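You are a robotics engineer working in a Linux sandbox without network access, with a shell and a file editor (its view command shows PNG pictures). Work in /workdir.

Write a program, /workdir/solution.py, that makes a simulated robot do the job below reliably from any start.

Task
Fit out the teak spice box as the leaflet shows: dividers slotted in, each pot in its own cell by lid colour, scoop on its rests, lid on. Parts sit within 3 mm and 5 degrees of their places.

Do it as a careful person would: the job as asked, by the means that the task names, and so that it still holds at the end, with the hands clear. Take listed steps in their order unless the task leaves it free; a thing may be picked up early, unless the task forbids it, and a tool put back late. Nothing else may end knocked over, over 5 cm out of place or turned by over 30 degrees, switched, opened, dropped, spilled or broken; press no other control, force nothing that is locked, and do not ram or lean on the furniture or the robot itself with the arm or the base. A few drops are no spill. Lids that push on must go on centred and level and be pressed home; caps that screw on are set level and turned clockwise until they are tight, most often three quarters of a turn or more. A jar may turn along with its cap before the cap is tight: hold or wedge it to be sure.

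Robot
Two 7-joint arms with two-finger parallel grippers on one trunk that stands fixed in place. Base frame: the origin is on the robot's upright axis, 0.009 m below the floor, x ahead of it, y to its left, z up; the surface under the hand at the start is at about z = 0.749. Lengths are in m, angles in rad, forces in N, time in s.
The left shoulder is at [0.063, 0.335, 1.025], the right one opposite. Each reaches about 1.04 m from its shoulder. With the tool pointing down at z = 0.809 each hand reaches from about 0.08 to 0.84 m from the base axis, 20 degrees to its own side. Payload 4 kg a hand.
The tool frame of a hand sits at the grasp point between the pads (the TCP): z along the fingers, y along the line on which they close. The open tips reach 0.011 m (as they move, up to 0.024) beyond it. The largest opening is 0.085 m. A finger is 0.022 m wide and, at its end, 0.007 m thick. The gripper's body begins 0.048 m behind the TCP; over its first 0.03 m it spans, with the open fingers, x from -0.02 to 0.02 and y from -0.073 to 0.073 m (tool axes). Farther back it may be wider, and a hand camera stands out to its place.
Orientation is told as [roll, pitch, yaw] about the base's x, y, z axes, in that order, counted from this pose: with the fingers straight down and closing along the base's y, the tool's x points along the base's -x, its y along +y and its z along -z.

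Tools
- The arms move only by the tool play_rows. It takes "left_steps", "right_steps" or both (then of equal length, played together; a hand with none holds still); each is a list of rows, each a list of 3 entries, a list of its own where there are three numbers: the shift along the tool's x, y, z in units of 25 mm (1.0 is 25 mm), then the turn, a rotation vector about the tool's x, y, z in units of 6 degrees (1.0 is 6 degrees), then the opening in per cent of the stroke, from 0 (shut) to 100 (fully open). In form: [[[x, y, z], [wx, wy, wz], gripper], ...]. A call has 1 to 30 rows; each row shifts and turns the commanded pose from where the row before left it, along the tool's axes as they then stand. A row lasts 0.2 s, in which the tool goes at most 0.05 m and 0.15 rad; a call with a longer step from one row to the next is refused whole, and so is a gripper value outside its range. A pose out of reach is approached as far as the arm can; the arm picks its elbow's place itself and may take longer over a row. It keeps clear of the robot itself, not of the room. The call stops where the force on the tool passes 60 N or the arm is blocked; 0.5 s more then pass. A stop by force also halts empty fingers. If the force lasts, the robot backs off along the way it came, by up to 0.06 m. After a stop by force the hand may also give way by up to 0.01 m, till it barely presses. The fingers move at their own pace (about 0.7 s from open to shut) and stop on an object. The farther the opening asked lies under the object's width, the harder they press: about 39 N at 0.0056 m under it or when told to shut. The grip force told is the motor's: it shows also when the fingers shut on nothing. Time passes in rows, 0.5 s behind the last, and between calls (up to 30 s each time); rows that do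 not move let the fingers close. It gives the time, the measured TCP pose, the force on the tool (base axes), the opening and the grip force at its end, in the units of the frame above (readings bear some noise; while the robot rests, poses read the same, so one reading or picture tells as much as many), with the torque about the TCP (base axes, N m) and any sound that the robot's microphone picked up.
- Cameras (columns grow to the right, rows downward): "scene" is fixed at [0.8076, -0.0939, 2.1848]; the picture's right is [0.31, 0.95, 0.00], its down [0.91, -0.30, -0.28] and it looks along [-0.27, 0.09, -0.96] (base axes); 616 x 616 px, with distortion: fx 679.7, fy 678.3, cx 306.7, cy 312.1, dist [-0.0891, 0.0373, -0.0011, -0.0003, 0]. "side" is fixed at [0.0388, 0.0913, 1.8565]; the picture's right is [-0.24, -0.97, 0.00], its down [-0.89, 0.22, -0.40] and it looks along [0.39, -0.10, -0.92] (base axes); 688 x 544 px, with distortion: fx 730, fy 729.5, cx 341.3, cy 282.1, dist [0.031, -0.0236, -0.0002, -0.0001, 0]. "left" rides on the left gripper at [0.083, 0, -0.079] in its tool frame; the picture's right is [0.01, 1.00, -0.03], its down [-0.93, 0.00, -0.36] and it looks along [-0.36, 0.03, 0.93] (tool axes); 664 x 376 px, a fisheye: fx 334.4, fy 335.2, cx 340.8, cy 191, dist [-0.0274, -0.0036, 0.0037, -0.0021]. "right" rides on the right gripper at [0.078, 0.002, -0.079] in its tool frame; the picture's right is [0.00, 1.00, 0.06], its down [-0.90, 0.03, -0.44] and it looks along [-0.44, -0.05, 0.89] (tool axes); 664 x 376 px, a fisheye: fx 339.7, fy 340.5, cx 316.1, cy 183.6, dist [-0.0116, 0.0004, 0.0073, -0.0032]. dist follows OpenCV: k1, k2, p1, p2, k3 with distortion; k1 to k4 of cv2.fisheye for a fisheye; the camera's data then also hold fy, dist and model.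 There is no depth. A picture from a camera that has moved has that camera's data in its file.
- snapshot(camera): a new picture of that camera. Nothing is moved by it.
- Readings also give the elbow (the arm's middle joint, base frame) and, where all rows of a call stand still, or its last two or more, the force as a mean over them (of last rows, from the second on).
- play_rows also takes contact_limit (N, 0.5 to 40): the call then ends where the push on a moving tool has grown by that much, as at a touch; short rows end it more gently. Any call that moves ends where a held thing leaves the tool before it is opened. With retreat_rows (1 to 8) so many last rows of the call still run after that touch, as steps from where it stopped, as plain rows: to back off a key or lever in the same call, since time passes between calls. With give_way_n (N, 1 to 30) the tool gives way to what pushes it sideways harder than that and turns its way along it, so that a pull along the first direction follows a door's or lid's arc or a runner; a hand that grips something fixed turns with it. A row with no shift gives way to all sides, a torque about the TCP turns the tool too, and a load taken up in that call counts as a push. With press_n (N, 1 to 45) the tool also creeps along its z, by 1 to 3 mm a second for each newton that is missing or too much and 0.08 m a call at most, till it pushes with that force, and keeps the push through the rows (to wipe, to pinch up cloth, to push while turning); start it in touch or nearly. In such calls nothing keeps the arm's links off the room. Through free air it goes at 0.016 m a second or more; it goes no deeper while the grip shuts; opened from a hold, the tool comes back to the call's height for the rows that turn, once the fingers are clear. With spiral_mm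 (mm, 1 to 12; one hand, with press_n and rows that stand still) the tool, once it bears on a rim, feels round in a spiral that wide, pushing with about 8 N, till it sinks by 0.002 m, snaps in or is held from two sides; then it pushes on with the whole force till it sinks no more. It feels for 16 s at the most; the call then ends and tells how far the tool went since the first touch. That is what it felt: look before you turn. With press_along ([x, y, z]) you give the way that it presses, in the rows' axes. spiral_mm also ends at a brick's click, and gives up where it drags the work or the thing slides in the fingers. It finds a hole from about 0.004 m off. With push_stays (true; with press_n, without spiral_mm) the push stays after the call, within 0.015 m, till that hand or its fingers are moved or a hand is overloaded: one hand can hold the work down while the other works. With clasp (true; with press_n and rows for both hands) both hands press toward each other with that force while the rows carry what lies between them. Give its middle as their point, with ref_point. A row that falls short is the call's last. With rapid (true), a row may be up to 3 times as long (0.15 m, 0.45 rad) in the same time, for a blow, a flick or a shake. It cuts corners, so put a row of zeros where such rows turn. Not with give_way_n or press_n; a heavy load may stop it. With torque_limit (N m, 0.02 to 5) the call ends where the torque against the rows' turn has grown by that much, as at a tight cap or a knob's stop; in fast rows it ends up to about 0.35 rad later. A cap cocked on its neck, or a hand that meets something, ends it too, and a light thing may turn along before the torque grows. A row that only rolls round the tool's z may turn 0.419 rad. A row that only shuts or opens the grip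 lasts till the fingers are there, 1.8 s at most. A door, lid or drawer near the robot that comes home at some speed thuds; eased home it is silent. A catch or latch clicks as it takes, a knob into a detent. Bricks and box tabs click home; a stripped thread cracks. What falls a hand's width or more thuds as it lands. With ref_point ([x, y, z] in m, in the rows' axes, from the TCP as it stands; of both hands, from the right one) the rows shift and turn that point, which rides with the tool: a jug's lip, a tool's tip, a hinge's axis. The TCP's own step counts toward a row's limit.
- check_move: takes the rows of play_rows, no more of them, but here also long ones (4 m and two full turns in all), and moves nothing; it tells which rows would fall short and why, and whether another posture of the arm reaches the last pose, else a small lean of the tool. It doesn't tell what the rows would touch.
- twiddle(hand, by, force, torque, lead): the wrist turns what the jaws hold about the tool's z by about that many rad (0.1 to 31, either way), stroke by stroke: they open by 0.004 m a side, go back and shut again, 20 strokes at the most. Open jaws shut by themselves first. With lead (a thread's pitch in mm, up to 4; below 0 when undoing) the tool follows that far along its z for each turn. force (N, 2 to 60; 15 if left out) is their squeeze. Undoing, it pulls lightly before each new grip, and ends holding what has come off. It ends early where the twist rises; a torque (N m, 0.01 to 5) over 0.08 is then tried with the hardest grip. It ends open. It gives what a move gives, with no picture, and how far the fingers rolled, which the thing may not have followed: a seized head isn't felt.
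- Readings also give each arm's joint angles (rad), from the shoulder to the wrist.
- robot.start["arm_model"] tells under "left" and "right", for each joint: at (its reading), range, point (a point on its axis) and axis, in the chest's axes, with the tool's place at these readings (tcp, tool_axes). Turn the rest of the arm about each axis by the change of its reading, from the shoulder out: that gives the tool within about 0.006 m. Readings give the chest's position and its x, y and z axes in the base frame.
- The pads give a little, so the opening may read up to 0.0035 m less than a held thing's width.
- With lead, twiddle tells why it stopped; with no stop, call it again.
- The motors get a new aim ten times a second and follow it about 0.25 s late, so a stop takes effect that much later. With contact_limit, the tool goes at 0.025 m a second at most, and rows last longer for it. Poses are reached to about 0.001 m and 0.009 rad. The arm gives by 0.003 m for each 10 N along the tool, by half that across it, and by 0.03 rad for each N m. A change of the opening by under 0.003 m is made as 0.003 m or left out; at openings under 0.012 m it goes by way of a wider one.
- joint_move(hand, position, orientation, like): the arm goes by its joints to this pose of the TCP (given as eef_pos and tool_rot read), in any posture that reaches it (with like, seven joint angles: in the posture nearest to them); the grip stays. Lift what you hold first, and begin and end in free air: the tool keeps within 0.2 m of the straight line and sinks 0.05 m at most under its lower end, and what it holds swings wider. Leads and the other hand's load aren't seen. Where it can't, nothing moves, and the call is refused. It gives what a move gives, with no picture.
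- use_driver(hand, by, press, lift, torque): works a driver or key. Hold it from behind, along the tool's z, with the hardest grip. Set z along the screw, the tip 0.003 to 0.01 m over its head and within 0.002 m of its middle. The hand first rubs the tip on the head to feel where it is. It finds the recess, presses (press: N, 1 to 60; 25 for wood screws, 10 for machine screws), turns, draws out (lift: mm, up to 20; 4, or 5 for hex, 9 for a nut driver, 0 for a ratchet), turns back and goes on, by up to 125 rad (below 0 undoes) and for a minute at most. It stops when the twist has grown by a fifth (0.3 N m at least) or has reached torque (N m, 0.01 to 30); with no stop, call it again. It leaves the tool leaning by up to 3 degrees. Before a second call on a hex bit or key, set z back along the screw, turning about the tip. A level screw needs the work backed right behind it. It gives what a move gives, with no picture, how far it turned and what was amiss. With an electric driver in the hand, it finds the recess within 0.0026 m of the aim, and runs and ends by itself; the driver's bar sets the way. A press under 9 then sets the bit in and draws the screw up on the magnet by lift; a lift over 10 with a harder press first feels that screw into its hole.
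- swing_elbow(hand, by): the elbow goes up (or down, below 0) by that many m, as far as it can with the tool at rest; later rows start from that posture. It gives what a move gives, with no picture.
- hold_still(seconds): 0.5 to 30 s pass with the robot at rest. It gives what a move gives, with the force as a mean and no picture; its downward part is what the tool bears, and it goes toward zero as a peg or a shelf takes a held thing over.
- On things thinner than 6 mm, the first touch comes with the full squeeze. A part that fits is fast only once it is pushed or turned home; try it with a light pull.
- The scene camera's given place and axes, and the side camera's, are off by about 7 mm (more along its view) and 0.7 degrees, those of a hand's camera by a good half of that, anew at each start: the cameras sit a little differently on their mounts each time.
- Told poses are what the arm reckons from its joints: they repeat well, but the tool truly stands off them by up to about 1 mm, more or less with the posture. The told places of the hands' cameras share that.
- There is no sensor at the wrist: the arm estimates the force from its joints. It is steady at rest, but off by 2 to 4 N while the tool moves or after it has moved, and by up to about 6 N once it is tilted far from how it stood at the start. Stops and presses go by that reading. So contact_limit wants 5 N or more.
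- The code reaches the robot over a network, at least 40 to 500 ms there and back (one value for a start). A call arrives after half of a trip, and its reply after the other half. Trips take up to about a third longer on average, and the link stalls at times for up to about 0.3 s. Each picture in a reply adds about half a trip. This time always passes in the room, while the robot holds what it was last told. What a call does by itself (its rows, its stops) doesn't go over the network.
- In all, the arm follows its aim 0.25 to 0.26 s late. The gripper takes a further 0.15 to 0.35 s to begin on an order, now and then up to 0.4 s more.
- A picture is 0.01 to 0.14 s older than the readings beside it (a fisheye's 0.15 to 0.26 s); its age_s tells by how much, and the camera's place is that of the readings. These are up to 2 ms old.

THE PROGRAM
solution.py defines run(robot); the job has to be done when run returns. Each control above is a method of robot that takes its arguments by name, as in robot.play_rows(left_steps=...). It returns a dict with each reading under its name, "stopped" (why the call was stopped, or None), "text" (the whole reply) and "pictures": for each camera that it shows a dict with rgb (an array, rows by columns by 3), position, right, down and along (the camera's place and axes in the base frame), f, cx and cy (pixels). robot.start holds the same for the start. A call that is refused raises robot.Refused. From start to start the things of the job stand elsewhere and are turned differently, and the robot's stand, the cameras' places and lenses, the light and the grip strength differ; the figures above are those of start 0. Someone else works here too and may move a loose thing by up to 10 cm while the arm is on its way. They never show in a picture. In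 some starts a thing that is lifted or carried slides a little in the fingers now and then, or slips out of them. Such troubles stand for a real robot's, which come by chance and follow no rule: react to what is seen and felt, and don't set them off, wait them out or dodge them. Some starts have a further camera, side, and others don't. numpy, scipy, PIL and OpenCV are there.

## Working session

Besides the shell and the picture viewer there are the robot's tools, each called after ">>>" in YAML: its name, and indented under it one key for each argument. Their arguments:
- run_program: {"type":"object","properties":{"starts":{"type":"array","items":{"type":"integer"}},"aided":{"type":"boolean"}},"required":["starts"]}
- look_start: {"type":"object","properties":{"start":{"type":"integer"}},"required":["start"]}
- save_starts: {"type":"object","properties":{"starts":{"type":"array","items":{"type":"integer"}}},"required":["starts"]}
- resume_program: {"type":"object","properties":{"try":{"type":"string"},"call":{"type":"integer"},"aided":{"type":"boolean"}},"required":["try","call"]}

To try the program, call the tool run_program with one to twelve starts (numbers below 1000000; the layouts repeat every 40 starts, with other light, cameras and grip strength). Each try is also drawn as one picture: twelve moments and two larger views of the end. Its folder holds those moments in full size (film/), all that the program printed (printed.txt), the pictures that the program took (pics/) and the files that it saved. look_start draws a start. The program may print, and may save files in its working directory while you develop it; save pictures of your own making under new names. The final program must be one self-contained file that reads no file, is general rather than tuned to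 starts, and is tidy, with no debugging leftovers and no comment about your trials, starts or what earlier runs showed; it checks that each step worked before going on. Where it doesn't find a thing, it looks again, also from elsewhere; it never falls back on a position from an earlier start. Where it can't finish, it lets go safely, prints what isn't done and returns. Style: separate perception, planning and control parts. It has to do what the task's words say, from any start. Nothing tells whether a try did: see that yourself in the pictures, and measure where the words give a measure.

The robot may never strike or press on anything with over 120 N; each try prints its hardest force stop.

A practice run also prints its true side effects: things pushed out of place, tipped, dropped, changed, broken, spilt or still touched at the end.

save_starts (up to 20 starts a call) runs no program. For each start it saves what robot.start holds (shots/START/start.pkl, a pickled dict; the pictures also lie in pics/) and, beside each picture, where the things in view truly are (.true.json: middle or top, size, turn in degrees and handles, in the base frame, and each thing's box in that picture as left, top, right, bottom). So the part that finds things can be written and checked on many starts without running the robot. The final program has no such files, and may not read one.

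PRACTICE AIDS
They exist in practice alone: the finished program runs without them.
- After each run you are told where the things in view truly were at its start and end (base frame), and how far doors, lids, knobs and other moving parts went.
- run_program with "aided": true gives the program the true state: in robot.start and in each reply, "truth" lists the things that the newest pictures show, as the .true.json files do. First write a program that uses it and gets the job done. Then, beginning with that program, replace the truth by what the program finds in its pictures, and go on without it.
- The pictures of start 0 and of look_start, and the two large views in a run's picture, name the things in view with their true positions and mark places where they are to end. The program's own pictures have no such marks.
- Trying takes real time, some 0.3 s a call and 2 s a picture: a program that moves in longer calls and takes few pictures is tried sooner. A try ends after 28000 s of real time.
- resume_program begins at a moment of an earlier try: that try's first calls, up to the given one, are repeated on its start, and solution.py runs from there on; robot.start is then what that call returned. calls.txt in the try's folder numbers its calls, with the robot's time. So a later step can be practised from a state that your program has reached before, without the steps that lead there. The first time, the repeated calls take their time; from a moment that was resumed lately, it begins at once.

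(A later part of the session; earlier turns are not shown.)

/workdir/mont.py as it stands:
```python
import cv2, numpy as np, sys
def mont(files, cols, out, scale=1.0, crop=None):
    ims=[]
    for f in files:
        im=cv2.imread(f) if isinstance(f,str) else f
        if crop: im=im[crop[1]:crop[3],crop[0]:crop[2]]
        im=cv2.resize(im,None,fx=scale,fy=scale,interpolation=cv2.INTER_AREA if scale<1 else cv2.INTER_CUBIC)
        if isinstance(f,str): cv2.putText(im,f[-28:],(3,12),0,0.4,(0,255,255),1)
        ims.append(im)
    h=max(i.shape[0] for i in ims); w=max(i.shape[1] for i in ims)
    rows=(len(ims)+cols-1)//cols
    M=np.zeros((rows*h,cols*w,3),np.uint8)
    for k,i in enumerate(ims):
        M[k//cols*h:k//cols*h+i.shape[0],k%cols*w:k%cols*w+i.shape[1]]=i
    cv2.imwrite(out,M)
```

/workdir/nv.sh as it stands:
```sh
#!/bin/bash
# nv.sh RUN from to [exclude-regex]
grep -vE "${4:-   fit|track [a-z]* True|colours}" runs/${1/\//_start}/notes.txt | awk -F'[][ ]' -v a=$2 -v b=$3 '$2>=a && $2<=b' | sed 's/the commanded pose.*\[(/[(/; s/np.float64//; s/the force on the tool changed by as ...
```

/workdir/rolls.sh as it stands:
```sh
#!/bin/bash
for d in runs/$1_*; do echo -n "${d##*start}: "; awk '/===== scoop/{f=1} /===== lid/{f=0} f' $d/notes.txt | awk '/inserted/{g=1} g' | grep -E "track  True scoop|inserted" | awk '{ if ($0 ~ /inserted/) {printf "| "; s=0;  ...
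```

>>> run_program:
  starts: [175,180,173,187,188,190,191,192,193,194,195,196]

```text
start 175: the program ran to its end; ended at 3018 s after 936 calls; force stops 0; side effects: none; picture: runs/026_start175/film.png
truly, at the start (base frame, m): teak spice box middle [0.471, -0.008, 0.752], turned -92.0 degrees; short divider middle [0.268, -0.297, 0.753], turned 89.0 degrees; short divider middle [0.302, -0.298, 0.753], turned 89.0 degrees; short divider middle [0.336, -0.298, 0.753], turned 89.0 degrees; long divider middle [0.334, 0.313, 0.753], turned 83.0 degrees; long divider middle [0.371, 0.298, 0.753], turned 91.0 degrees; turmeric pot middle [0.597, 0.189, 0.768], turned 73.0 degrees; pepper pot middle [0.479, 0.27, 0.768], turned -68.0 degrees; chilli pot middle [0.621, 0.329, 0.768], turned 3.0 degrees; salt pot middle [0.477, 0.398, 0.768], turned -144.0 degrees; cardamom pot middle [0.47, 0.202, 0.768], turned 46.0 degrees; urad dal pot middle [0.579, 0.424, 0.768], turned 62.0 degrees; cloves pot middle [0.541, 0.328, 0.768], turned 97.0 degrees; toor dal pot middle [0.464, 0.328, 0.768], turned -85.0 degrees; cumin pot middle [0.625, 0.263, 0.768], turned 51.0 degrees; hing pot middle [0.636, 0.389, 0.768], turned -101.0 degrees
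truly, at the end (base frame, m): teak spice box middle [0.471, -0.008, 0.752], turned -92.0 degrees; short divider middle [0.486, -0.009, 0.755], turned -2.0 degrees; short divider middle [0.484, -0.066, 0.755], turned -2.0 degrees; short divider middle [0.488, 0.048, 0.755], turned -2.0 degrees; long divider middle [0.458, -0.008, 0.755], turned -92.0 degrees; long divider middle [0.514, -0.01, 0.755], turned 88.0 degrees; turmeric pot middle [0.546, 0.074, 0.77], turned 54.0 degrees; pepper pot middle [0.545, 0.017, 0.77], turned -86.0 degrees; chilli pot middle [0.541, -0.039, 0.77], turned -18.0 degrees; salt pot middle [0.54, -0.096, 0.77], turned 169.0 degrees; cardamom pot middle [0.489, 0.075, 0.77], turned 29.0 degrees; urad dal pot middle [0.486, 0.019, 0.77], turned 29.0 degrees; cloves pot middle [0.485, -0.037, 0.77], turned 64.0 degrees; toor dal pot middle [0.54, 0.683, 0.748], turned 88.0 degrees; cumin pot middle [0.433, 0.078, 0.77], turned 11.0 degrees; hing pot middle [0.431, 0.02, 0.77], turned -134.0 degrees
[225] black pot: the fingers met something on their way down
[296] orange pot: it is not between the fingers
[425] orange pot: it was not found
[674] brown pot: it is not between the fingers
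[732] orange pot: it was not found
[822] orange pot: it was not found
[935] the orange pot could not be fitted
[936] not done: orange pot, scoop, lid
[936] real 4318 cpu 992 elbow (0.386, 896)

start 180: the program ran to its end; ended at 1923 s after 802 calls; force stops 0; side effects: none; picture: runs/026_start180/film.png
truly, at the start (base frame, m): teak spice box middle [0.6, -0.03, 0.759], turned -96.0 degrees; short divider middle [0.387, -0.309, 0.76], turned 88.0 degrees; short divider middle [0.42, -0.311, 0.76], turned 88.0 degrees; short divider middle [0.454, -0.312, 0.76], turned 88.0 degrees; long divider middle [0.427, 0.279, 0.76], turned 92.0 degrees; long divider middle [0.46, 0.28, 0.76], turned 92.0 degrees; turmeric pot middle [0.718, 0.401, 0.775], turned -19.0 degrees; pepper pot middle [0.581, 0.168, 0.775], turned 25.0 degrees; chilli pot middle [0.651, 0.245, 0.775], turned -69.0 degrees; salt pot middle [0.579, 0.244, 0.775], turned 128.0 degrees; cardamom pot middle [0.7, 0.184, 0.775], turned 25.0 degrees; urad dal pot middle [0.717, 0.314, 0.775], turned -174.0 degrees; cloves pot middle [0.641, 0.178, 0.775], turned 159.0 degrees; toor dal pot middle [0.56, 0.306, 0.775], turned 17.0 degrees; cumin pot middle [0.64, 0.302, 0.775], turned 71.0 degrees; hing pot middle [0.716, 0.245, 0.775], turned 116.0 degrees
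truly, at the end (base frame, m): teak spice box middle [0.6, -0.031, 0.759], turned -96.0 degrees; short divider middle [0.614, -0.032, 0.762], turned -6.0 degrees; short divider middle [0.609, -0.087, 0.762], turned -6.0 degrees; short divider middle [0.62, 0.022, 0.762], turned 174.0 degrees; long divider middle [0.587, -0.03, 0.762], turned 84.0 degrees; long divider middle [0.642, -0.036, 0.762], turned 84.0 degrees; turmeric pot middle [0.68, 0.043, 0.777], turned -56.0 degrees; pepper pot middle [0.673, -0.012, 0.777], turned 3.0 degrees; chilli pot middle [0.667, -0.066, 0.777], turned -76.0 degrees; salt pot middle [0.661, -0.119, 0.777], turned 106.0 degrees; cardamom pot middle [0.624, 0.051, 0.777], turned 5.0 degrees; urad dal pot middle [0.618, -0.005, 0.777], turned 166.0 degrees; cloves pot middle [0.612, -0.061, 0.777], turned 139.0 degrees; toor dal pot middle [0.607, -0.115, 0.777], turned -5.0 degrees; cumin pot middle [0.569, 0.055, 0.777], turned 35.0 degrees; hing pot middle [0.563, 0.001, 0.777], turned 91.0 degrees
[141] back long divider: it does not sit in its place
[424] brown pot: it is not between the fingers
[457] brown pot: it is not between the fingers
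[516] scoop: the fingers met something on their way down
[802] not done: scoop
[802] real 3094 cpu 410 elbow (0.353, 117)

start 173: the program ran to its end; ended at 1925 s after 693 calls; force stops 0; side effects: none; picture: runs/026_start173/film.png
truly, at the start (base frame, m): teak spice box middle [0.528, 0.07, 0.752], turned -98.0 degrees; short divider middle [0.324, -0.292, 0.753], turned 94.0 degrees; short divider middle [0.346, -0.294, 0.753], turned 94.0 degrees; short divider middle [0.391, -0.287, 0.753], turned 94.0 degrees; long divider middle [0.346, 0.384, 0.753], turned 84.0 degrees; long divider middle [0.379, 0.381, 0.753], turned 84.0 degrees; turmeric pot middle [0.549, 0.268, 0.768], turned -137.0 degrees; pepper pot middle [0.481, 0.28, 0.768], turned -88.0 degrees; chilli pot middle [0.477, 0.466, 0.768], turned 10.0 degrees; salt pot middle [0.624, 0.38, 0.768], turned -5.0 degrees; cardamom pot middle [0.614, 0.318, 0.768], turned -84.0 degrees; urad dal pot middle [0.536, 0.533, 0.761], turned -88.0 degrees; cloves pot middle [0.503, 0.412, 0.768], turned 59.0 degrees; toor dal pot middle [0.483, 0.346, 0.768], turned -145.0 degrees; cumin pot middle [0.625, 0.239, 0.768], turned -87.0 degrees; hing pot middle [0.539, 0.326, 0.768], turned -78.0 degrees
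truly, at the end (base frame, m): teak spice box middle [0.528, 0.07, 0.752], turned -98.0 degrees; short divider middle [0.542, 0.067, 0.755], turned -8.0 degrees; short divider middle [0.549, 0.123, 0.755], turned 172.0 degrees; short divider middle [0.534, 0.012, 0.755], turned 172.0 degrees; long divider middle [0.57, 0.063, 0.755], turned 82.0 degrees; long divider middle [0.514, 0.072, 0.755], turned -98.0 degrees; turmeric pot middle [0.609, 0.142, 0.77], turned -130.0 degrees; pepper pot middle [0.602, 0.087, 0.77], turned -160.0 degrees; chilli pot middle [0.593, 0.032, 0.77], turned -13.0 degrees; salt pot middle [0.587, -0.024, 0.77], turned -42.0 degrees; cardamom pot middle [0.554, 0.15, 0.77], turned -106.0 degrees; urad dal pot middle [0.546, 0.095, 0.77], turned -126.0 degrees; cloves pot middle [0.537, 0.04, 0.77], turned 15.0 degrees; toor dal pot middle [0.531, -0.015, 0.77], turned -143.0 degrees; cumin pot middle [0.498, 0.158, 0.77], turned -109.0 degrees; hing pot middle [0.491, 0.103, 0.77], turned -103.0 degrees
[147] front long divider: it is no longer where it was
[180] front long divider: it is not between the fingers
[297] black pot: it is not between the fingers
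[382] orange pot: it is not between the fingers
[693] the spice box is fitted out
[693] real 3389 cpu 556 elbow (0.4479, 224)

start 187: the program ran to its end; ended at 1418 s after 542 calls; force stops 0; side effects: none; picture: runs/026_start187/film.png
truly, at the start (base frame, m): teak spice box middle [0.599, 0.01, 0.768], turned -91.0 degrees; short divider middle [0.444, -0.327, 0.769], turned 95.0 degrees; short divider middle [0.48, -0.323, 0.769], turned 95.0 degrees; short divider middle [0.51, -0.311, 0.769], turned 100.0 degrees; long divider middle [0.406, 0.336, 0.769], turned 95.0 degrees; long divider middle [0.43, 0.336, 0.769], turned 95.0 degrees; turmeric pot middle [0.713, 0.228, 0.785], turned 50.0 degrees; pepper pot middle [0.566, 0.22, 0.785], turned 103.0 degrees; chilli pot middle [0.7, 0.465, 0.785], turned -70.0 degrees; salt pot middle [0.679, 0.398, 0.785], turned 139.0 degrees; cardamom pot middle [0.536, 0.491, 0.785], turned -123.0 degrees; urad dal pot middle [0.551, 0.392, 0.785], turned -135.0 degrees; cloves pot middle [0.614, 0.458, 0.785], turned 179.0 degrees; toor dal pot middle [0.642, 0.31, 0.785], turned 91.0 degrees; cumin pot middle [0.631, 0.221, 0.785], turned -135.0 degrees; hing pot middle [0.558, 0.296, 0.785], turned -130.0 degrees
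truly, at the end (base frame, m): teak spice box middle [0.599, 0.01, 0.768], turned -91.0 degrees; short divider middle [0.614, -0.051, 0.771], turned 179.0 degrees; short divider middle [0.615, 0.009, 0.771], turned 179.0 degrees; short divider middle [0.616, 0.07, 0.771], turned -1.0 degrees; long divider middle [0.646, 0.009, 0.771], turned 89.0 degrees; long divider middle [0.585, 0.009, 0.771], turned 89.0 degrees; turmeric pot middle [0.678, 0.1, 0.787], turned 49.0 degrees; pepper pot middle [0.678, 0.039, 0.787], turned 87.0 degrees; chilli pot middle [0.676, -0.021, 0.787], turned -118.0 degrees; salt pot middle [0.675, -0.081, 0.787], turned 22.0 degrees; cardamom pot middle [0.617, 0.1, 0.787], turned -154.0 degrees; urad dal pot middle [0.616, 0.04, 0.787], turned -166.0 degrees; cloves pot middle [0.615, -0.021, 0.787], turned 154.0 degrees; toor dal pot middle [0.615, -0.082, 0.787], turned 70.0 degrees; cumin pot middle [0.555, 0.102, 0.787], turned -149.0 degrees; hing pot middle [0.556, 0.04, 0.787], turned -145.0 degrees
[178] blue pot: it is not between the fingers
[542] the spice box is fitted out
[542] real 1972 cpu 157 elbow (0.3889, 119)

start 188: the program ran to its end; ended at 1391 s after 556 calls; force stops 0; side effects: none; picture: runs/026_start188/film.png
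truly, at the start (base frame, m): teak spice box middle [0.468, -0.036, 0.769], turned -96.0 degrees; short divider middle [0.244, -0.325, 0.77], turned 79.0 degrees; short divider middle [0.28, -0.332, 0.77], turned 79.0 degrees; short divider middle [0.302, -0.338, 0.77], turned 79.0 degrees; long divider middle [0.311, 0.293, 0.77], turned 87.0 degrees; long divider middle [0.363, 0.289, 0.77], turned 84.0 degrees; turmeric pot middle [0.457, 0.331, 0.787], turned -63.0 degrees; pepper pot middle [0.621, 0.168, 0.787], turned 41.0 degrees; chilli pot middle [0.476, 0.401, 0.787], turned 84.0 degrees; salt pot middle [0.617, 0.325, 0.787], turned -63.0 degrees; cardamom pot middle [0.624, 0.258, 0.787], turned -85.0 degrees; urad dal pot middle [0.554, 0.327, 0.787], turned -80.0 degrees; cloves pot middle [0.565, 0.398, 0.787], turned 144.0 degrees; toor dal pot middle [0.45, 0.264, 0.787], turned -66.0 degrees; cumin pot middle [0.476, 0.153, 0.787], turned -52.0 degrees; hing pot middle [0.627, 0.396, 0.787], turned 29.0 degrees
truly, at the end (base frame, m): teak spice box middle [0.468, -0.036, 0.769], turned -96.0 degrees; short divider middle [0.477, -0.098, 0.772], turned -6.0 degrees; short divider middle [0.49, 0.022, 0.772], turned -6.0 degrees; short divider middle [0.483, -0.038, 0.772], turned -6.0 degrees; long divider middle [0.514, -0.042, 0.772], turned 84.0 degrees; long divider middle [0.453, -0.034, 0.772], turned 84.0 degrees; turmeric pot middle [0.554, 0.045, 0.789], turned -83.0 degrees; pepper pot middle [0.547, -0.014, 0.789], turned 22.0 degrees; chilli pot middle [0.54, -0.075, 0.789], turned 49.0 degrees; salt pot middle [0.534, -0.136, 0.789], turned -98.0 degrees; cardamom pot middle [0.493, 0.051, 0.789], turned -105.0 degrees; urad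 dal pot middle [0.488, -0.008, 0.789], turned -100.0 degrees; cloves pot middle [0.48, -0.069, 0.789], turned 111.0 degrees; toor dal pot middle [0.474, -0.128, 0.789], turned -86.0 degrees; cumin pot middle [0.432, 0.059, 0.789], turned -54.0 degrees; hing pot middle [0.427, -0.002, 0.789], turned -4.0 degrees
[146] front long divider: it is no longer where it was
[200] blue pot: it is no longer where it was
[556] the spice box is fitted out
[556] real 2519 cpu 318 elbow (0.346, 222)

start 190: the program ran to its end; ended at 1687 s after 617 calls; force stops 0; side effects: none; picture: runs/026_start190/film.png
truly, at the start (base frame, m): teak spice box middle [0.512, 0.037, 0.764], turned -88.0 degrees; short divider middle [0.34, -0.313, 0.765], turned 98.0 degrees; short divider middle [0.374, -0.308, 0.765], turned 98.0 degrees; short divider middle [0.408, -0.303, 0.765], turned 98.0 degrees; long divider middle [0.291, 0.319, 0.765], turned 93.0 degrees; long divider middle [0.311, 0.322, 0.765], turned 94.0 degrees; turmeric pot middle [0.565, 0.321, 0.78], turned -22.0 degrees; pepper pot middle [0.551, 0.445, 0.78], turned -9.0 degrees; chilli pot middle [0.495, 0.373, 0.78], turned -93.0 degrees; salt pot middle [0.4, 0.437, 0.78], turned 67.0 degrees; cardamom pot middle [0.426, 0.282, 0.78], turned 40.0 degrees; urad dal pot middle [0.498, 0.491, 0.777], turned -75.0 degrees; cloves pot middle [0.523, 0.227, 0.78], turned -161.0 degrees; toor dal pot middle [0.419, 0.364, 0.78], turned 84.0 degrees; cumin pot middle [0.57, 0.384, 0.78], turned 76.0 degrees; hing pot middle [0.501, 0.29, 0.78], turned 141.0 degrees
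truly, at the end (base frame, m): teak spice box middle [0.512, 0.037, 0.764], turned -88.0 degrees; short divider middle [0.527, 0.038, 0.767], turned -178.0 degrees; short divider middle [0.529, -0.019, 0.767], turned -178.0 degrees; short divider middle [0.525, 0.094, 0.767], turned -178.0 degrees; long divider middle [0.499, 0.036, 0.767], turned 92.0 degrees; long divider middle [0.555, 0.039, 0.767], turned 92.0 degrees; turmeric pot middle [0.581, 0.125, 0.782], turned -35.0 degrees; pepper pot middle [0.583, 0.068, 0.782], turned -37.0 degrees; chilli pot middle [0.585, 0.011, 0.782], turned -121.0 degrees; salt pot middle [0.587, -0.045, 0.782], turned 24.0 degrees; cardamom pot middle [0.523, 0.123, 0.782], turned 29.0 degrees; urad dal pot middle [0.527, 0.065, 0.782], turned -119.0 degrees; cloves pot middle [0.529, 0.009, 0.782], turned -174.0 degrees; toor dal pot middle [0.53, -0.048, 0.782], turned 57.0 degrees; cumin pot middle [0.466, 0.121, 0.782], turned 49.0 degrees; hing pot middle [0.469, 0.063, 0.782], turned 128.0 degrees
[125] back long divider: the fingers met something on their way down
[149] back long divider: the fingers met something on their way down
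[173] back long divider: the fingers met something on their way down
[406] green pot: it is not between the fingers
[617] the spice box is fitted out
[617] real 3195 cpu 539 elbow (0.3899, 382)

start 191: the program ran to its end; ended at 1391 s after 562 calls; force stops 0; side effects: none; picture: runs/026_start191/film.png
truly, at the start (base frame, m): teak spice box middle [0.576, 0.01, 0.75], turned -93.0 degrees; short divider middle [0.427, -0.361, 0.751], turned 98.0 degrees; short divider middle [0.447, -0.357, 0.751], turned 99.0 degrees; short divider middle [0.48, -0.352, 0.751], turned 99.0 degrees; long divider middle [0.35, 0.319, 0.751], turned 93.0 degrees; long divider middle [0.382, 0.32, 0.751], turned 93.0 degrees; turmeric pot middle [0.474, 0.217, 0.766], turned 63.0 degrees; pepper pot middle [0.644, 0.226, 0.766], turned -171.0 degrees; chilli pot middle [0.559, 0.295, 0.766], turned -111.0 degrees; salt pot middle [0.626, 0.37, 0.766], turned 160.0 degrees; cardamom pot middle [0.553, 0.233, 0.766], turned 65.0 degrees; urad dal pot middle [0.473, 0.285, 0.766], turned 179.0 degrees; cloves pot middle [0.561, 0.438, 0.766], turned -36.0 degrees; toor dal pot middle [0.545, 0.355, 0.766], turned 95.0 degrees; cumin pot middle [0.487, 0.373, 0.766], turned -33.0 degrees; hing pot middle [0.62, 0.429, 0.766], turned 19.0 degrees
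truly, at the end (base frame, m): teak spice box middle [0.576, 0.01, 0.75], turned -93.0 degrees; short divider middle [0.593, 0.063, 0.753], turned 177.0 degrees; short divider middle [0.588, -0.045, 0.753], turned 177.0 degrees; short divider middle [0.591, 0.009, 0.753], turned 177.0 degrees; long divider middle [0.563, 0.011, 0.753], turned 87.0 degrees; long divider middle [0.618, 0.007, 0.753], turned 87.0 degrees; turmeric pot middle [0.649, 0.088, 0.767], turned 46.0 degrees; pepper pot middle [0.646, 0.033, 0.767], turned 172.0 degrees; chilli pot middle [0.643, -0.021, 0.767], turned -131.0 degrees; salt pot middle [0.64, -0.075, 0.767], turned 157.0 degrees; cardamom pot middle [0.595, 0.09, 0.767], turned 47.0 degrees; urad dal pot middle [0.593, 0.036, 0.767], turned 161.0 degrees; cloves pot middle [0.589, -0.018, 0.767], turned -70.0 degrees; toor dal pot middle [0.586, -0.072, 0.767], turned 77.0 degrees; cumin pot middle [0.54, 0.092, 0.767], turned -65.0 degrees; hing pot middle [0.538, 0.039, 0.767], turned -13.0 degrees
[73] middle short divider: it is no longer where it was
[125] left short divider: it is not between the fingers
[149] left short divider: it is not between the fingers
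[562] the spice box is fitted out
[562] real 2746 cpu 405 elbow (0.395, 91)

start 192: the program ran to its end; ended at 1739 s after 611 calls; force stops 0; side effects: none; picture: runs/026_start192/film.png
truly, at the start (base frame, m): teak spice box middle [0.681, -0.01, 0.751], turned -88.0 degrees; short divider middle [0.479, -0.336, 0.752], turned 92.0 degrees; short divider middle [0.499, -0.342, 0.752], turned 93.0 degrees; short divider middle [0.548, -0.333, 0.752], turned 92.0 degrees; long divider middle [0.468, 0.304, 0.752], turned 93.0 degrees; long divider middle [0.509, 0.304, 0.752], turned 97.0 degrees; turmeric pot middle [0.76, 0.431, 0.768], turned 135.0 degrees; pepper pot middle [0.696, 0.419, 0.768], turned -148.0 degrees; chilli pot middle [0.755, 0.287, 0.768], turned 164.0 degrees; salt pot middle [0.6, 0.273, 0.768], turned 110.0 degrees; cardamom pot middle [0.623, 0.349, 0.768], turned -24.0 degrees; urad dal pot middle [0.757, 0.226, 0.768], turned 94.0 degrees; cloves pot middle [0.746, 0.347, 0.768], turned 155.0 degrees; toor dal pot middle [0.685, 0.355, 0.768], turned -166.0 degrees; cumin pot middle [0.696, 0.193, 0.768], turned -55.0 degrees; hing pot middle [0.611, 0.21, 0.768], turned -13.0 degrees
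truly, at the end (base frame, m): teak spice box middle [0.681, -0.01, 0.751], turned -88.0 degrees; short divider middle [0.694, 0.047, 0.754], turned 2.0 degrees; short divider middle [0.696, -0.01, 0.754], turned 2.0 degrees; short divider middle [0.698, -0.067, 0.754], turned 2.0 degrees; long divider middle [0.724, -0.008, 0.754], turned 92.0 degrees; long divider middle [0.667, -0.011, 0.754], turned 92.0 degrees; turmeric pot middle [0.75, 0.078, 0.77], turned 107.0 degrees; pepper pot middle [0.753, 0.021, 0.77], turned -176.0 degrees; chilli pot middle [0.754, -0.037, 0.77], turned 165.0 degrees; salt pot middle [0.756, -0.095, 0.77], turned 96.0 degrees; cardamom pot middle [0.693, 0.075, 0.77], turned -53.0 degrees; urad dal pot middle [0.696, 0.018, 0.77], turned 80.0 degrees; cloves pot middle [0.697, -0.038, 0.77], turned 127.0 degrees; toor dal pot middle [0.699, -0.095, 0.77], turned 167.0 degrees; cumin pot middle [0.636, 0.074, 0.77], turned -67.0 degrees; hing pot middle [0.638, 0.018, 0.77], turned -27.0 degrees
[238] yellow pot: it is no longer where it was
[263] yellow pot: it is no longer where it was
[281] yellow pot: it is no longer where it was
[470] yellow pot: it is no longer where it was
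[488] yellow pot: it is no longer where it was
[611] the spice box is fitted out
[611] real 2667 cpu 327 elbow (0.3629, 259)

start 193: the program ran to its end; ended at 1233 s after 633 calls; force stops 0; side effects: none; picture: runs/026_start193/film.png
truly, at the start (base frame, m): teak spice box middle [0.682, -0.054, 0.765], turned -82.0 degrees; short divider middle [0.505, -0.4, 0.766], turned 94.0 degrees; short divider middle [0.537, -0.398, 0.766], turned 94.0 degrees; short divider middle [0.57, -0.396, 0.766], turned 94.0 degrees; long divider middle [0.495, 0.26, 0.766], turned 94.0 degrees; long divider middle [0.545, 0.261, 0.766], turned 89.0 degrees; turmeric pot middle [0.705, 0.217, 0.78], turned 98.0 degrees; pepper pot middle [0.815, 0.398, 0.773], turned 95.0 degrees; chilli pot middle [0.638, 0.246, 0.78], turned 148.0 degrees; salt pot middle [0.708, 0.292, 0.78], turned -154.0 degrees; cardamom pot middle [0.617, 0.386, 0.78], turned -16.0 degrees; urad dal pot middle [0.675, 0.376, 0.78], turned -24.0 degrees; cloves pot middle [0.725, 0.158, 0.78], turned 70.0 degrees; toor dal pot middle [0.624, 0.166, 0.78], turned -136.0 degrees; cumin pot middle [0.628, 0.304, 0.78], turned 90.0 degrees; hing pot middle [0.759, 0.335, 0.78], turned 69.0 degrees
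truly, at the end (base frame, m): teak spice box middle [0.682, -0.054, 0.765], turned -82.0 degrees; short divider middle [0.696, -0.052, 0.768], turned 8.0 degrees; short divider middle [0.704, -0.105, 0.768], turned 8.0 degrees; short divider middle [0.689, 0.001, 0.768], turned 8.0 degrees; long divider middle [0.723, -0.048, 0.768], turned -82.0 degrees; long divider middle [0.67, -0.056, 0.768], turned 98.0 degrees; turmeric pot middle [0.739, 0.035, 0.782], turned 91.0 degrees; pepper pot middle [0.746, -0.017, 0.782], turned 73.0 degrees; chilli pot middle [0.753, -0.071, 0.782], turned -174.0 degrees; salt pot middle [0.761, -0.125, 0.782], turned -177.0 degrees; cardamom pot middle [0.686, 0.027, 0.782], turned -38.0 degrees; urad dal pot middle [0.693, -0.026, 0.782], turned -63.0 degrees; cloves pot middle [0.699, -0.078, 0.782], turned 46.0 degrees; toor dal pot middle [0.708, -0.131, 0.782], turned -159.0 degrees; cumin pot middle [0.632, 0.02, 0.782], turned 83.0 degrees; hing pot middle [0.64, -0.034, 0.782], turned 47.0 degrees
[633] the spice box is fitted out
[633] real 1831 cpu 126 elbow (0.3329, 192)

start 194: the program ran to its end; ended at 1545 s after 598 calls; force stops 0; side effects: none; picture: runs/026_start194/film.png
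truly, at the start (base frame, m): teak spice box middle [0.526, 0.002, 0.765], turned -82.0 degrees; short divider middle [0.367, -0.328, 0.766], turned 93.0 degrees; short divider middle [0.392, -0.328, 0.766], turned 93.0 degrees; short divider middle [0.439, -0.324, 0.766], turned 93.0 degrees; long divider middle [0.28, 0.304, 0.766], turned 95.0 degrees; long divider middle [0.302, 0.328, 0.766], turned 94.0 degrees; turmeric pot middle [0.512, 0.277, 0.782], turned 144.0 degrees; pepper pot middle [0.586, 0.435, 0.782], turned 25.0 degrees; chilli pot middle [0.421, 0.185, 0.782], turned 55.0 degrees; salt pot middle [0.535, 0.196, 0.782], turned 126.0 degrees; cardamom pot middle [0.423, 0.421, 0.782], turned -69.0 degrees; urad dal pot middle [0.611, 0.225, 0.782], turned -40.0 degrees; cloves pot middle [0.499, 0.35, 0.782], turned -12.0 degrees; toor dal pot middle [0.574, 0.371, 0.782], turned 98.0 degrees; cumin pot middle [0.583, 0.298, 0.782], turned 26.0 degrees; hing pot middle [0.434, 0.346, 0.782], turned -47.0 degrees
truly, at the end (base frame, m): teak spice box middle [0.526, 0.002, 0.765], turned -82.0 degrees; short divider middle [0.533, 0.064, 0.768], turned 8.0 degrees; short divider middle [0.542, 0.004, 0.768], turned -172.0 degrees; short divider middle [0.55, -0.056, 0.768], turned 8.0 degrees; long divider middle [0.571, 0.009, 0.768], turned 98.0 degrees; long divider middle [0.512, -0.001, 0.768], turned 98.0 degrees; turmeric pot middle [0.588, 0.102, 0.784], turned 136.0 degrees; pepper pot middle [0.597, 0.042, 0.784], turned -12.0 degrees; chilli pot middle [0.605, -0.018, 0.784], turned 48.0 degrees; salt pot middle [0.615, -0.078, 0.784], turned 104.0 degrees; cardamom pot middle [0.529, 0.093, 0.784], turned -90.0 degrees; urad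 dal pot middle [0.537, 0.033, 0.784], turned -61.0 degrees; cloves pot middle [0.546, -0.026, 0.784], turned -33.0 degrees; toor dal pot middle [0.555, -0.086, 0.784], turned 76.0 degrees; cumin pot middle [0.469, 0.084, 0.784], turned 5.0 degrees; hing pot middle [0.477, 0.025, 0.784], turned -69.0 degrees
[56] right short divider: the fingers met something on their way down
[158] back long divider: the fingers met something on their way down
[185] back long divider: the fingers met something on their way down
[598] the spice box is fitted out
[598] real 2899 cpu 411 elbow (0.376, 75)

start 195: the program ran to its end; ended at 1042 s after 508 calls; force stops 0; side effects: none; picture: runs/026_start195/film.png
truly, at the start (base frame, m): teak spice box middle [0.58, 0.019, 0.754], turned -97.0 degrees; short divider middle [0.356, -0.282, 0.755], turned 87.0 degrees; short divider middle [0.391, -0.283, 0.755], turned 87.0 degrees; short divider middle [0.427, -0.285, 0.755], turned 87.0 degrees; long divider middle [0.376, 0.355, 0.755], turned 83.0 degrees; long divider middle [0.425, 0.355, 0.755], turned 81.0 degrees; turmeric pot middle [0.524, 0.449, 0.77], turned 48.0 degrees; pepper pot middle [0.601, 0.272, 0.77], turned 109.0 degrees; chilli pot middle [0.488, 0.221, 0.77], turned -3.0 degrees; salt pot middle [0.671, 0.411, 0.77], turned 120.0 degrees; cardamom pot middle [0.598, 0.371, 0.77], turned -35.0 degrees; urad dal pot middle [0.664, 0.277, 0.77], turned 89.0 degrees; cloves pot middle [0.568, 0.214, 0.77], turned 142.0 degrees; toor dal pot middle [0.603, 0.438, 0.77], turned -119.0 degrees; cumin pot middle [0.65, 0.211, 0.77], turned 125.0 degrees; hing pot middle [0.663, 0.345, 0.77], turned -1.0 degrees
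truly, at the end (base frame, m): teak spice box middle [0.58, 0.019, 0.754], turned -97.0 degrees; short divider middle [0.595, 0.016, 0.757], turned -7.0 degrees; short divider middle [0.588, -0.042, 0.757], turned -7.0 degrees; short divider middle [0.601, 0.075, 0.757], turned -6.0 degrees; long divider middle [0.623, 0.013, 0.757], turned 84.0 degrees; long divider middle [0.566, 0.019, 0.757], turned 83.0 degrees; turmeric pot middle [0.663, 0.098, 0.772], turned 26.0 degrees; pepper pot middle [0.656, 0.039, 0.772], turned 86.0 degrees; chilli pot middle [0.65, -0.019, 0.772], turned -25.0 degrees; salt pot middle [0.644, -0.078, 0.772], turned 83.0 degrees; cardamom pot middle [0.605, 0.104, 0.772], turned -57.0 degrees; urad dal pot middle [0.598, 0.046, 0.772], turned 67.0 degrees; cloves pot middle [0.592, -0.011, 0.772], turned 119.0 degrees; toor dal pot middle [0.585, -0.071, 0.772], turned -155.0 degrees; cumin pot middle [0.546, 0.111, 0.772], turned 104.0 degrees; hing pot middle [0.541, 0.052, 0.772], turned -24.0 degrees
[508] the spice box is fitted out
[508] real 1402 cpu 90 elbow (0.385, 145)

start 196: the program ran to its end; ended at 1160 s after 535 calls; force stops 0; side effects: none; picture: runs/026_start196/film.png
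truly, at the start (base frame, m): teak spice box middle [0.667, 0.007, 0.766], turned -90.0 degrees; short divider middle [0.513, -0.301, 0.767], turned 88.0 degrees; short divider middle [0.548, -0.302, 0.767], turned 88.0 degrees; short divider middle [0.582, -0.303, 0.767], turned 88.0 degrees; long divider middle [0.468, 0.373, 0.767], turned 81.0 degrees; long divider middle [0.501, 0.35, 0.767], turned 89.0 degrees; turmeric pot middle [0.62, 0.448, 0.782], turned 105.0 degrees; pepper pot middle [0.672, 0.297, 0.782], turned 140.0 degrees; chilli pot middle [0.732, 0.285, 0.782], turned 25.0 degrees; salt pot middle [0.666, 0.226, 0.782], turned 167.0 degrees; cardamom pot middle [0.684, 0.436, 0.782], turned -147.0 degrees; urad dal pot middle [0.747, 0.221, 0.782], turned -32.0 degrees; cloves pot middle [0.599, 0.372, 0.782], turned -170.0 degrees; toor dal pot middle [0.599, 0.232, 0.782], turned -159.0 degrees; cumin pot middle [0.774, 0.445, 0.782], turned -79.0 degrees; hing pot middle [0.755, 0.365, 0.782], turned -81.0 degrees
truly, at the end (base frame, m): teak spice box middle [0.667, 0.007, 0.766], turned -90.0 degrees; short divider middle [0.682, -0.05, 0.769], turned 0.0 degrees; short divider middle [0.682, 0.007, 0.769], turned 0.0 degrees; short divider middle [0.681, 0.064, 0.769], turned 0.0 degrees; long divider middle [0.71, 0.007, 0.769], turned -90.0 degrees; long divider middle [0.653, 0.007, 0.769], turned 90.0 degrees; turmeric pot middle [0.739, 0.093, 0.784], turned 75.0 degrees; pepper pot middle [0.739, 0.037, 0.784], turned 124.0 degrees; chilli pot middle [0.739, -0.021, 0.784], turned 9.0 degrees; salt pot middle [0.74, -0.078, 0.784], turned 153.0 degrees; cardamom pot middle [0.681, 0.094, 0.784], turned -176.0 degrees; urad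 dal pot middle [0.683, 0.035, 0.784], turned -47.0 degrees; cloves pot middle [0.682, -0.022, 0.784], turned 160.0 degrees; toor dal pot middle [0.681, -0.079, 0.784], turned -175.0 degrees; cumin pot middle [0.624, 0.093, 0.784], turned -109.0 degrees; hing pot middle [0.626, 0.035, 0.784], turned -110.0 degrees
[278] purple pot: the fingers met something on their way down
[535] the spice box is fitted out
[535] real 1729 cpu 144 elbow (0.3979, 295)
```

```bash
cd /workdir && ./rolls.sh 026; ./nv.sh 026/175 280 430 | grep -vE "STOP|track " | cut -c1-170 | head -70
```

```text
173: | 2 7 27 22 31 
175: 
180: | 6 12 11 13 11 7 13 9 14 10 10 6 16 8 10 14 18 27 36 33 34 28 28 28 28 
187: | 9 3 
188: | 13 
190: | -5 -2 4 
191: | -2 13 
192: | -13 -9 -3 
193: | -4 -2 -5 -3 -6 14 16 14 10 13 10 14 9 15 9 8 1 
194: | 19 3 0 
195: | -12 -6 2 
196: | -9 -7 -2 
[284 667s] RESULT yellow pot [ 0.42 0.08 -0.13 -0.12 -0.04 -0. ]
[284 667s] ===== orange pot
[287 674s] take cost 0.02: left cost 0.02 gap 12.0 yaw -195 tilt 0 hold [ 0. 0. 66.02] -> left cost 0.00 gap 6.0 yaw -227 tilt 0 hold [ 0. 0. 66.02] 
[291 683s] width 36.8 of 37.0 err [ 0.26 -0.3 0.54 0.16 0.16 0.01] force [-0.3, 1.0, 2.1]
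[296 690s] PRINT orange pot: it is not between the fingers
[296 690s] lose pot orange
[296 690s] survey [0.46 0.33 0.84] cpu 131
[306 715s] lead pot 0.53 ((0.56), 186, 0.2) [442.3 42.9 784.9] lean 69.3 x [0.02 0.35 0.94] z [ 0.03 -0.94 0.35]
[306 715s] inspect [0.44 0.04 0.78] pot
[314 755s] inspect [0.46 0.33 0.84] pot
[323 791s] survey [ 0.44 -0.01 0.76] cpu 182
[331 821s] survey [0.42 0.29 0.76] cpu 206
[340 865s] lead pot 0.56 ((0.61), 128, 0.4) [435.3 45.1 799.1] lean 56.4 x [-0.03 0.56 0.83] z [-0.07 -0.83 0.55]
[340 865s] lead pot 0.53 ((0.56), 197, 0.3) [490.4 90.2 784.9] lean 85.7 x [ 0.07 0. -1. ] z [ 1. -0.03 0.07]
[340 865s] inspect [0.44 0.05 0.8 ] pot
[348 906s] inspect [0.49 0.09 0.78] pot
[356 942s] survey [ 0.42 -0.31 0.76] cpu 258
[365 980s] lead pot 0.54 ((0.58), 180, 0.3) [500. -90.1 832.1] lean 53.3 x [-0.28 -0.55 0.79] z [0.14 0.79 0.6 ]
[365 980s] lead pot 0.52 ((0.55), 156, 0.3) [436.7 -45.9 764.2] lean 30.1 x [-0.17 -0.85 0.5 ] z [0.03 0.5 0.86]
[365 980s] inspect [ 0.5 -0.09 0.83] pot
[372 1016s] inspect [ 0.44 -0.05 0.76] pot
[381 1055s] survey [0.52 0.55 0.76] cpu 303
[390 1087s] survey [0.77 0.41 0.76] cpu 324
[399 1130s] lose pot brown
[399 1130s] lead pot 0.67 ((0.71), 307, 0.6) [624.9 262.9 768.5] lean 0.6 x [ 0.17 0.99 -0.01] z [0. 0.01 1. ]
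[399 1130s] inspect [0.62 0.26 0.77] pot
[407 1169s] add pot 0.69 ((0.67), 286, 0.0) [625.5 263.1 768.6] lean 0.4 x [ 0.64 -0.77 0.01] z [-0.01 0. 1. ] brown [80.98 55.72 39.21]
[407 1169s] survey [ 0.52 -0.57 0.76] cpu 358
[416 1205s] survey [ 0.77 -0.43 0.76] cpu 377
[425 1247s] RESULT orange pot None
[425 1247s] ===== orange pot
[425 1247s] PRINT orange pot: it was not found
[425 1247s] survey [ 0.44 -0.01 0.76] cpu 395
```

```bash
cd /workdir && cat pv.py tl.py rp.py | head -90; python tl.py 026/175 381 391
```

```text
"""python pv.py RUN:call[:x,y,zoom] ...: logged pictures"""
import sys
from rp import *
ims=[];C={}
for a in sys.argv[1:]:
    r,n,*w=a.split(':'); L=C.get(r) or C.setdefault(r,load(r)[1])
    for cam,p in L[int(n)-1][2]['pictures'].items():
        im=cv2.imdecode(p['rgb'],1)[...,::-1].copy()
        if w:
            x,y,z=map(float,w[0].split(',')); im=cv2.warpAffine(im,np.array([[z,0,332-z*x],[0,z,188-z*y]]),(664,376),flags=cv2.INTER_CUBIC)
        cv2.putText(im,f'{r} {n} {cam}',(3,12),0,.45,(0,255,255)); ims.append(im)
mont(ims,2,'v/a.png')
"""python tl.py RUN from to [name-filter]: the calls with the truth"""
import sys
from rp import *
def extra(c): return [l[:170] for l in c['text'].split('\n') if not l.replace('play_rows ','').replace('joint_move ','').startswith(('left_','right_','chest','time_s','left joints','right joints'))]
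if __name__=='__main__':
    s,L=load(sys.argv[1]); last={}
    for i in range(int(sys.argv[2])-1,min(int(sys.argv[3]),len(L))):
        n,k,c=L[i]
        if isinstance(c,str): print(i+1,n,c); continue
        side='left' if 'left_steps' in k else 'right' if 'right_steps' in k else k.get('hand') or k.get('camera')
        print(i+1,n[:5],side[0],len(k.get(side+'_steps',[])),*([c['time_s'],c[side+'_eef_pos'],c[side+'_width'],c[side+'_force'],extra(c)] if n!='snapshot' else []))
        for o in c.get('truth') or []:
            if len(sys.argv)>4 and any(f in o['name'] for f in sys.argv[4:]):
                v=(o.get('centre'),o.get('yaw'),o.get('tilt'))
                if last.get(o['name'])!=v: print('      ',o['name'],*v)
                last[o['name']]=v
import os,sys,pickle,glob,types
os.environ.setdefault('OMP_NUM_THREADS','1'); os.environ.setdefault('OPENBLAS_NUM_THREADS','1')
import numpy as np, cv2
from mont import mont
def rundir(r): return r if os.path.isdir(r) else glob.glob('/workdir/runs/*'+r.replace('/','_start'))[0]
def load(r): return pickle.load(open(rundir(r)+'/log.pkl','rb'))
class End(BaseException): pass
class Fake:
    class Refused(Exception): pass
    def __init__(s,r,until=10**9): s.start,s.log=load(r); s.i=0; s.until=until
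    def __getattr__(s,name):
        def call(**kw):
            if s.i>=min(len(s.log),s.until): raise End('end')
            n,k,c=s.log[s.i]; s.i+=1
            if n!=name or set(k)!=set(kw) or k.get('camera')!=kw.get('camera'): raise End(f'diverged at {s.i}: {name} vs {n}')
            if isinstance(c,str): raise s.Refused(c)
            return {**c,'pictures':{k:{**p,'rgb':cv2.imdecode(p['rgb'],1)} for k,p in c['pictures'].items()}}
        return call
def module(src):
    M=types.ModuleType('sol'); sys.modules['sol']=M; exec(compile(open(src).read(),src,'exec'),M.__dict__); M._print=lambda *a:None; return M
def replay(r,until=10**9,src=None,hook=None):
    M=module(src or rundir(r)+'/solution.py'); M._STATE.update(replay=1,keep=1)
    init=M.Job.__init__
    def keep(self,robot): init(self,robot); M.job=self
    M.Job.__init__=keep
    if hook: hook(M)
    try: M.run(Fake(r,until))
    except End as e:
        if str(e)!='end': print(e)
    return M
def draw(M,view,things,others=(),z=2,col=(0,255,0),crop=None):
    im=cv2.resize(view.rgb[...,::-1].astype(np.uint8),None,fx=z,fy=z,interpolation=cv2.INTER_CUBIC); pts=[]
    for t in things:
        P,E=M.visible_edges(t,view,M.solids_of(o for o in {*things,*others} if o is not t))
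        A,B=[((view.pixels(P+g*E)*z+(z-1)/2)*16).astype(int) for g in(.5,-.5)]; pts+=list(A/16)
        for a,b in zip(A,B): cv2.line(im,tuple(map(int,a)),tuple(map(int,b)),col,1,cv2.LINE_AA,4)
    if crop:
        c=(np.min(pts,0)+np.max(pts,0))/2 if pts else view.pixels(things[0].middle)*z
        im=cv2.getRectSubPix(im,crop,tuple(map(float,np.round(c))))
    return im
def show(M,sel,out='v/a.png',z=3,crop=(640,480),cols=None):
    ims=[]
    for n,kind in sel:
        n,t,V,O,s=[f for f in M._FITS if f[0]==n and kind in f[1].shape.kind][-1]
        for v in V:
            im=draw(M,v,[t],O,z,crop=crop); cv2.putText(im,f'{n} {v.camera}',(3,12),0,.45,(0,255,255)); ims.append(im)
    mont(ims,cols or 2,out)
381 snaps l 0
382 play_ l 19 1071.3 [0.5139, 0.5198, 1.0345] 0.0852 [0.0, 0.2, -0.3] []
383 snaps l 0
384 play_ l 17 1075.5 [0.5515, 0.5373, 1.037] 0.0852 [0.2, -0.2, 0.2] []
385 snaps l 0
386 play_ l 19 1080.0 [0.5156, 0.5386, 1.0373] 0.0852 [1.8, 0.5, -0.3] []
387 snaps l 0
388 joint l 0 1082.7 [0.514, 0.5396, 1.0377] 0.0852 [-0.8, 0.3, -0.8] []
389 play_ l 17 1086.7 [0.4982, 0.5486, 1.0369] 0.0852 [0.6, 1.0, 0.2] []
390 snaps l 0
391 play_ l 30 1113.7 [0.6542, 0.4223, 1.0313] 0.0852 [-1.6, 1.1, -0.1] []
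```

```bash
cd /workdir && python pv.py 026/175:383 026/175:385 026/175:387 026/175:390
```

```text
(no output)
```

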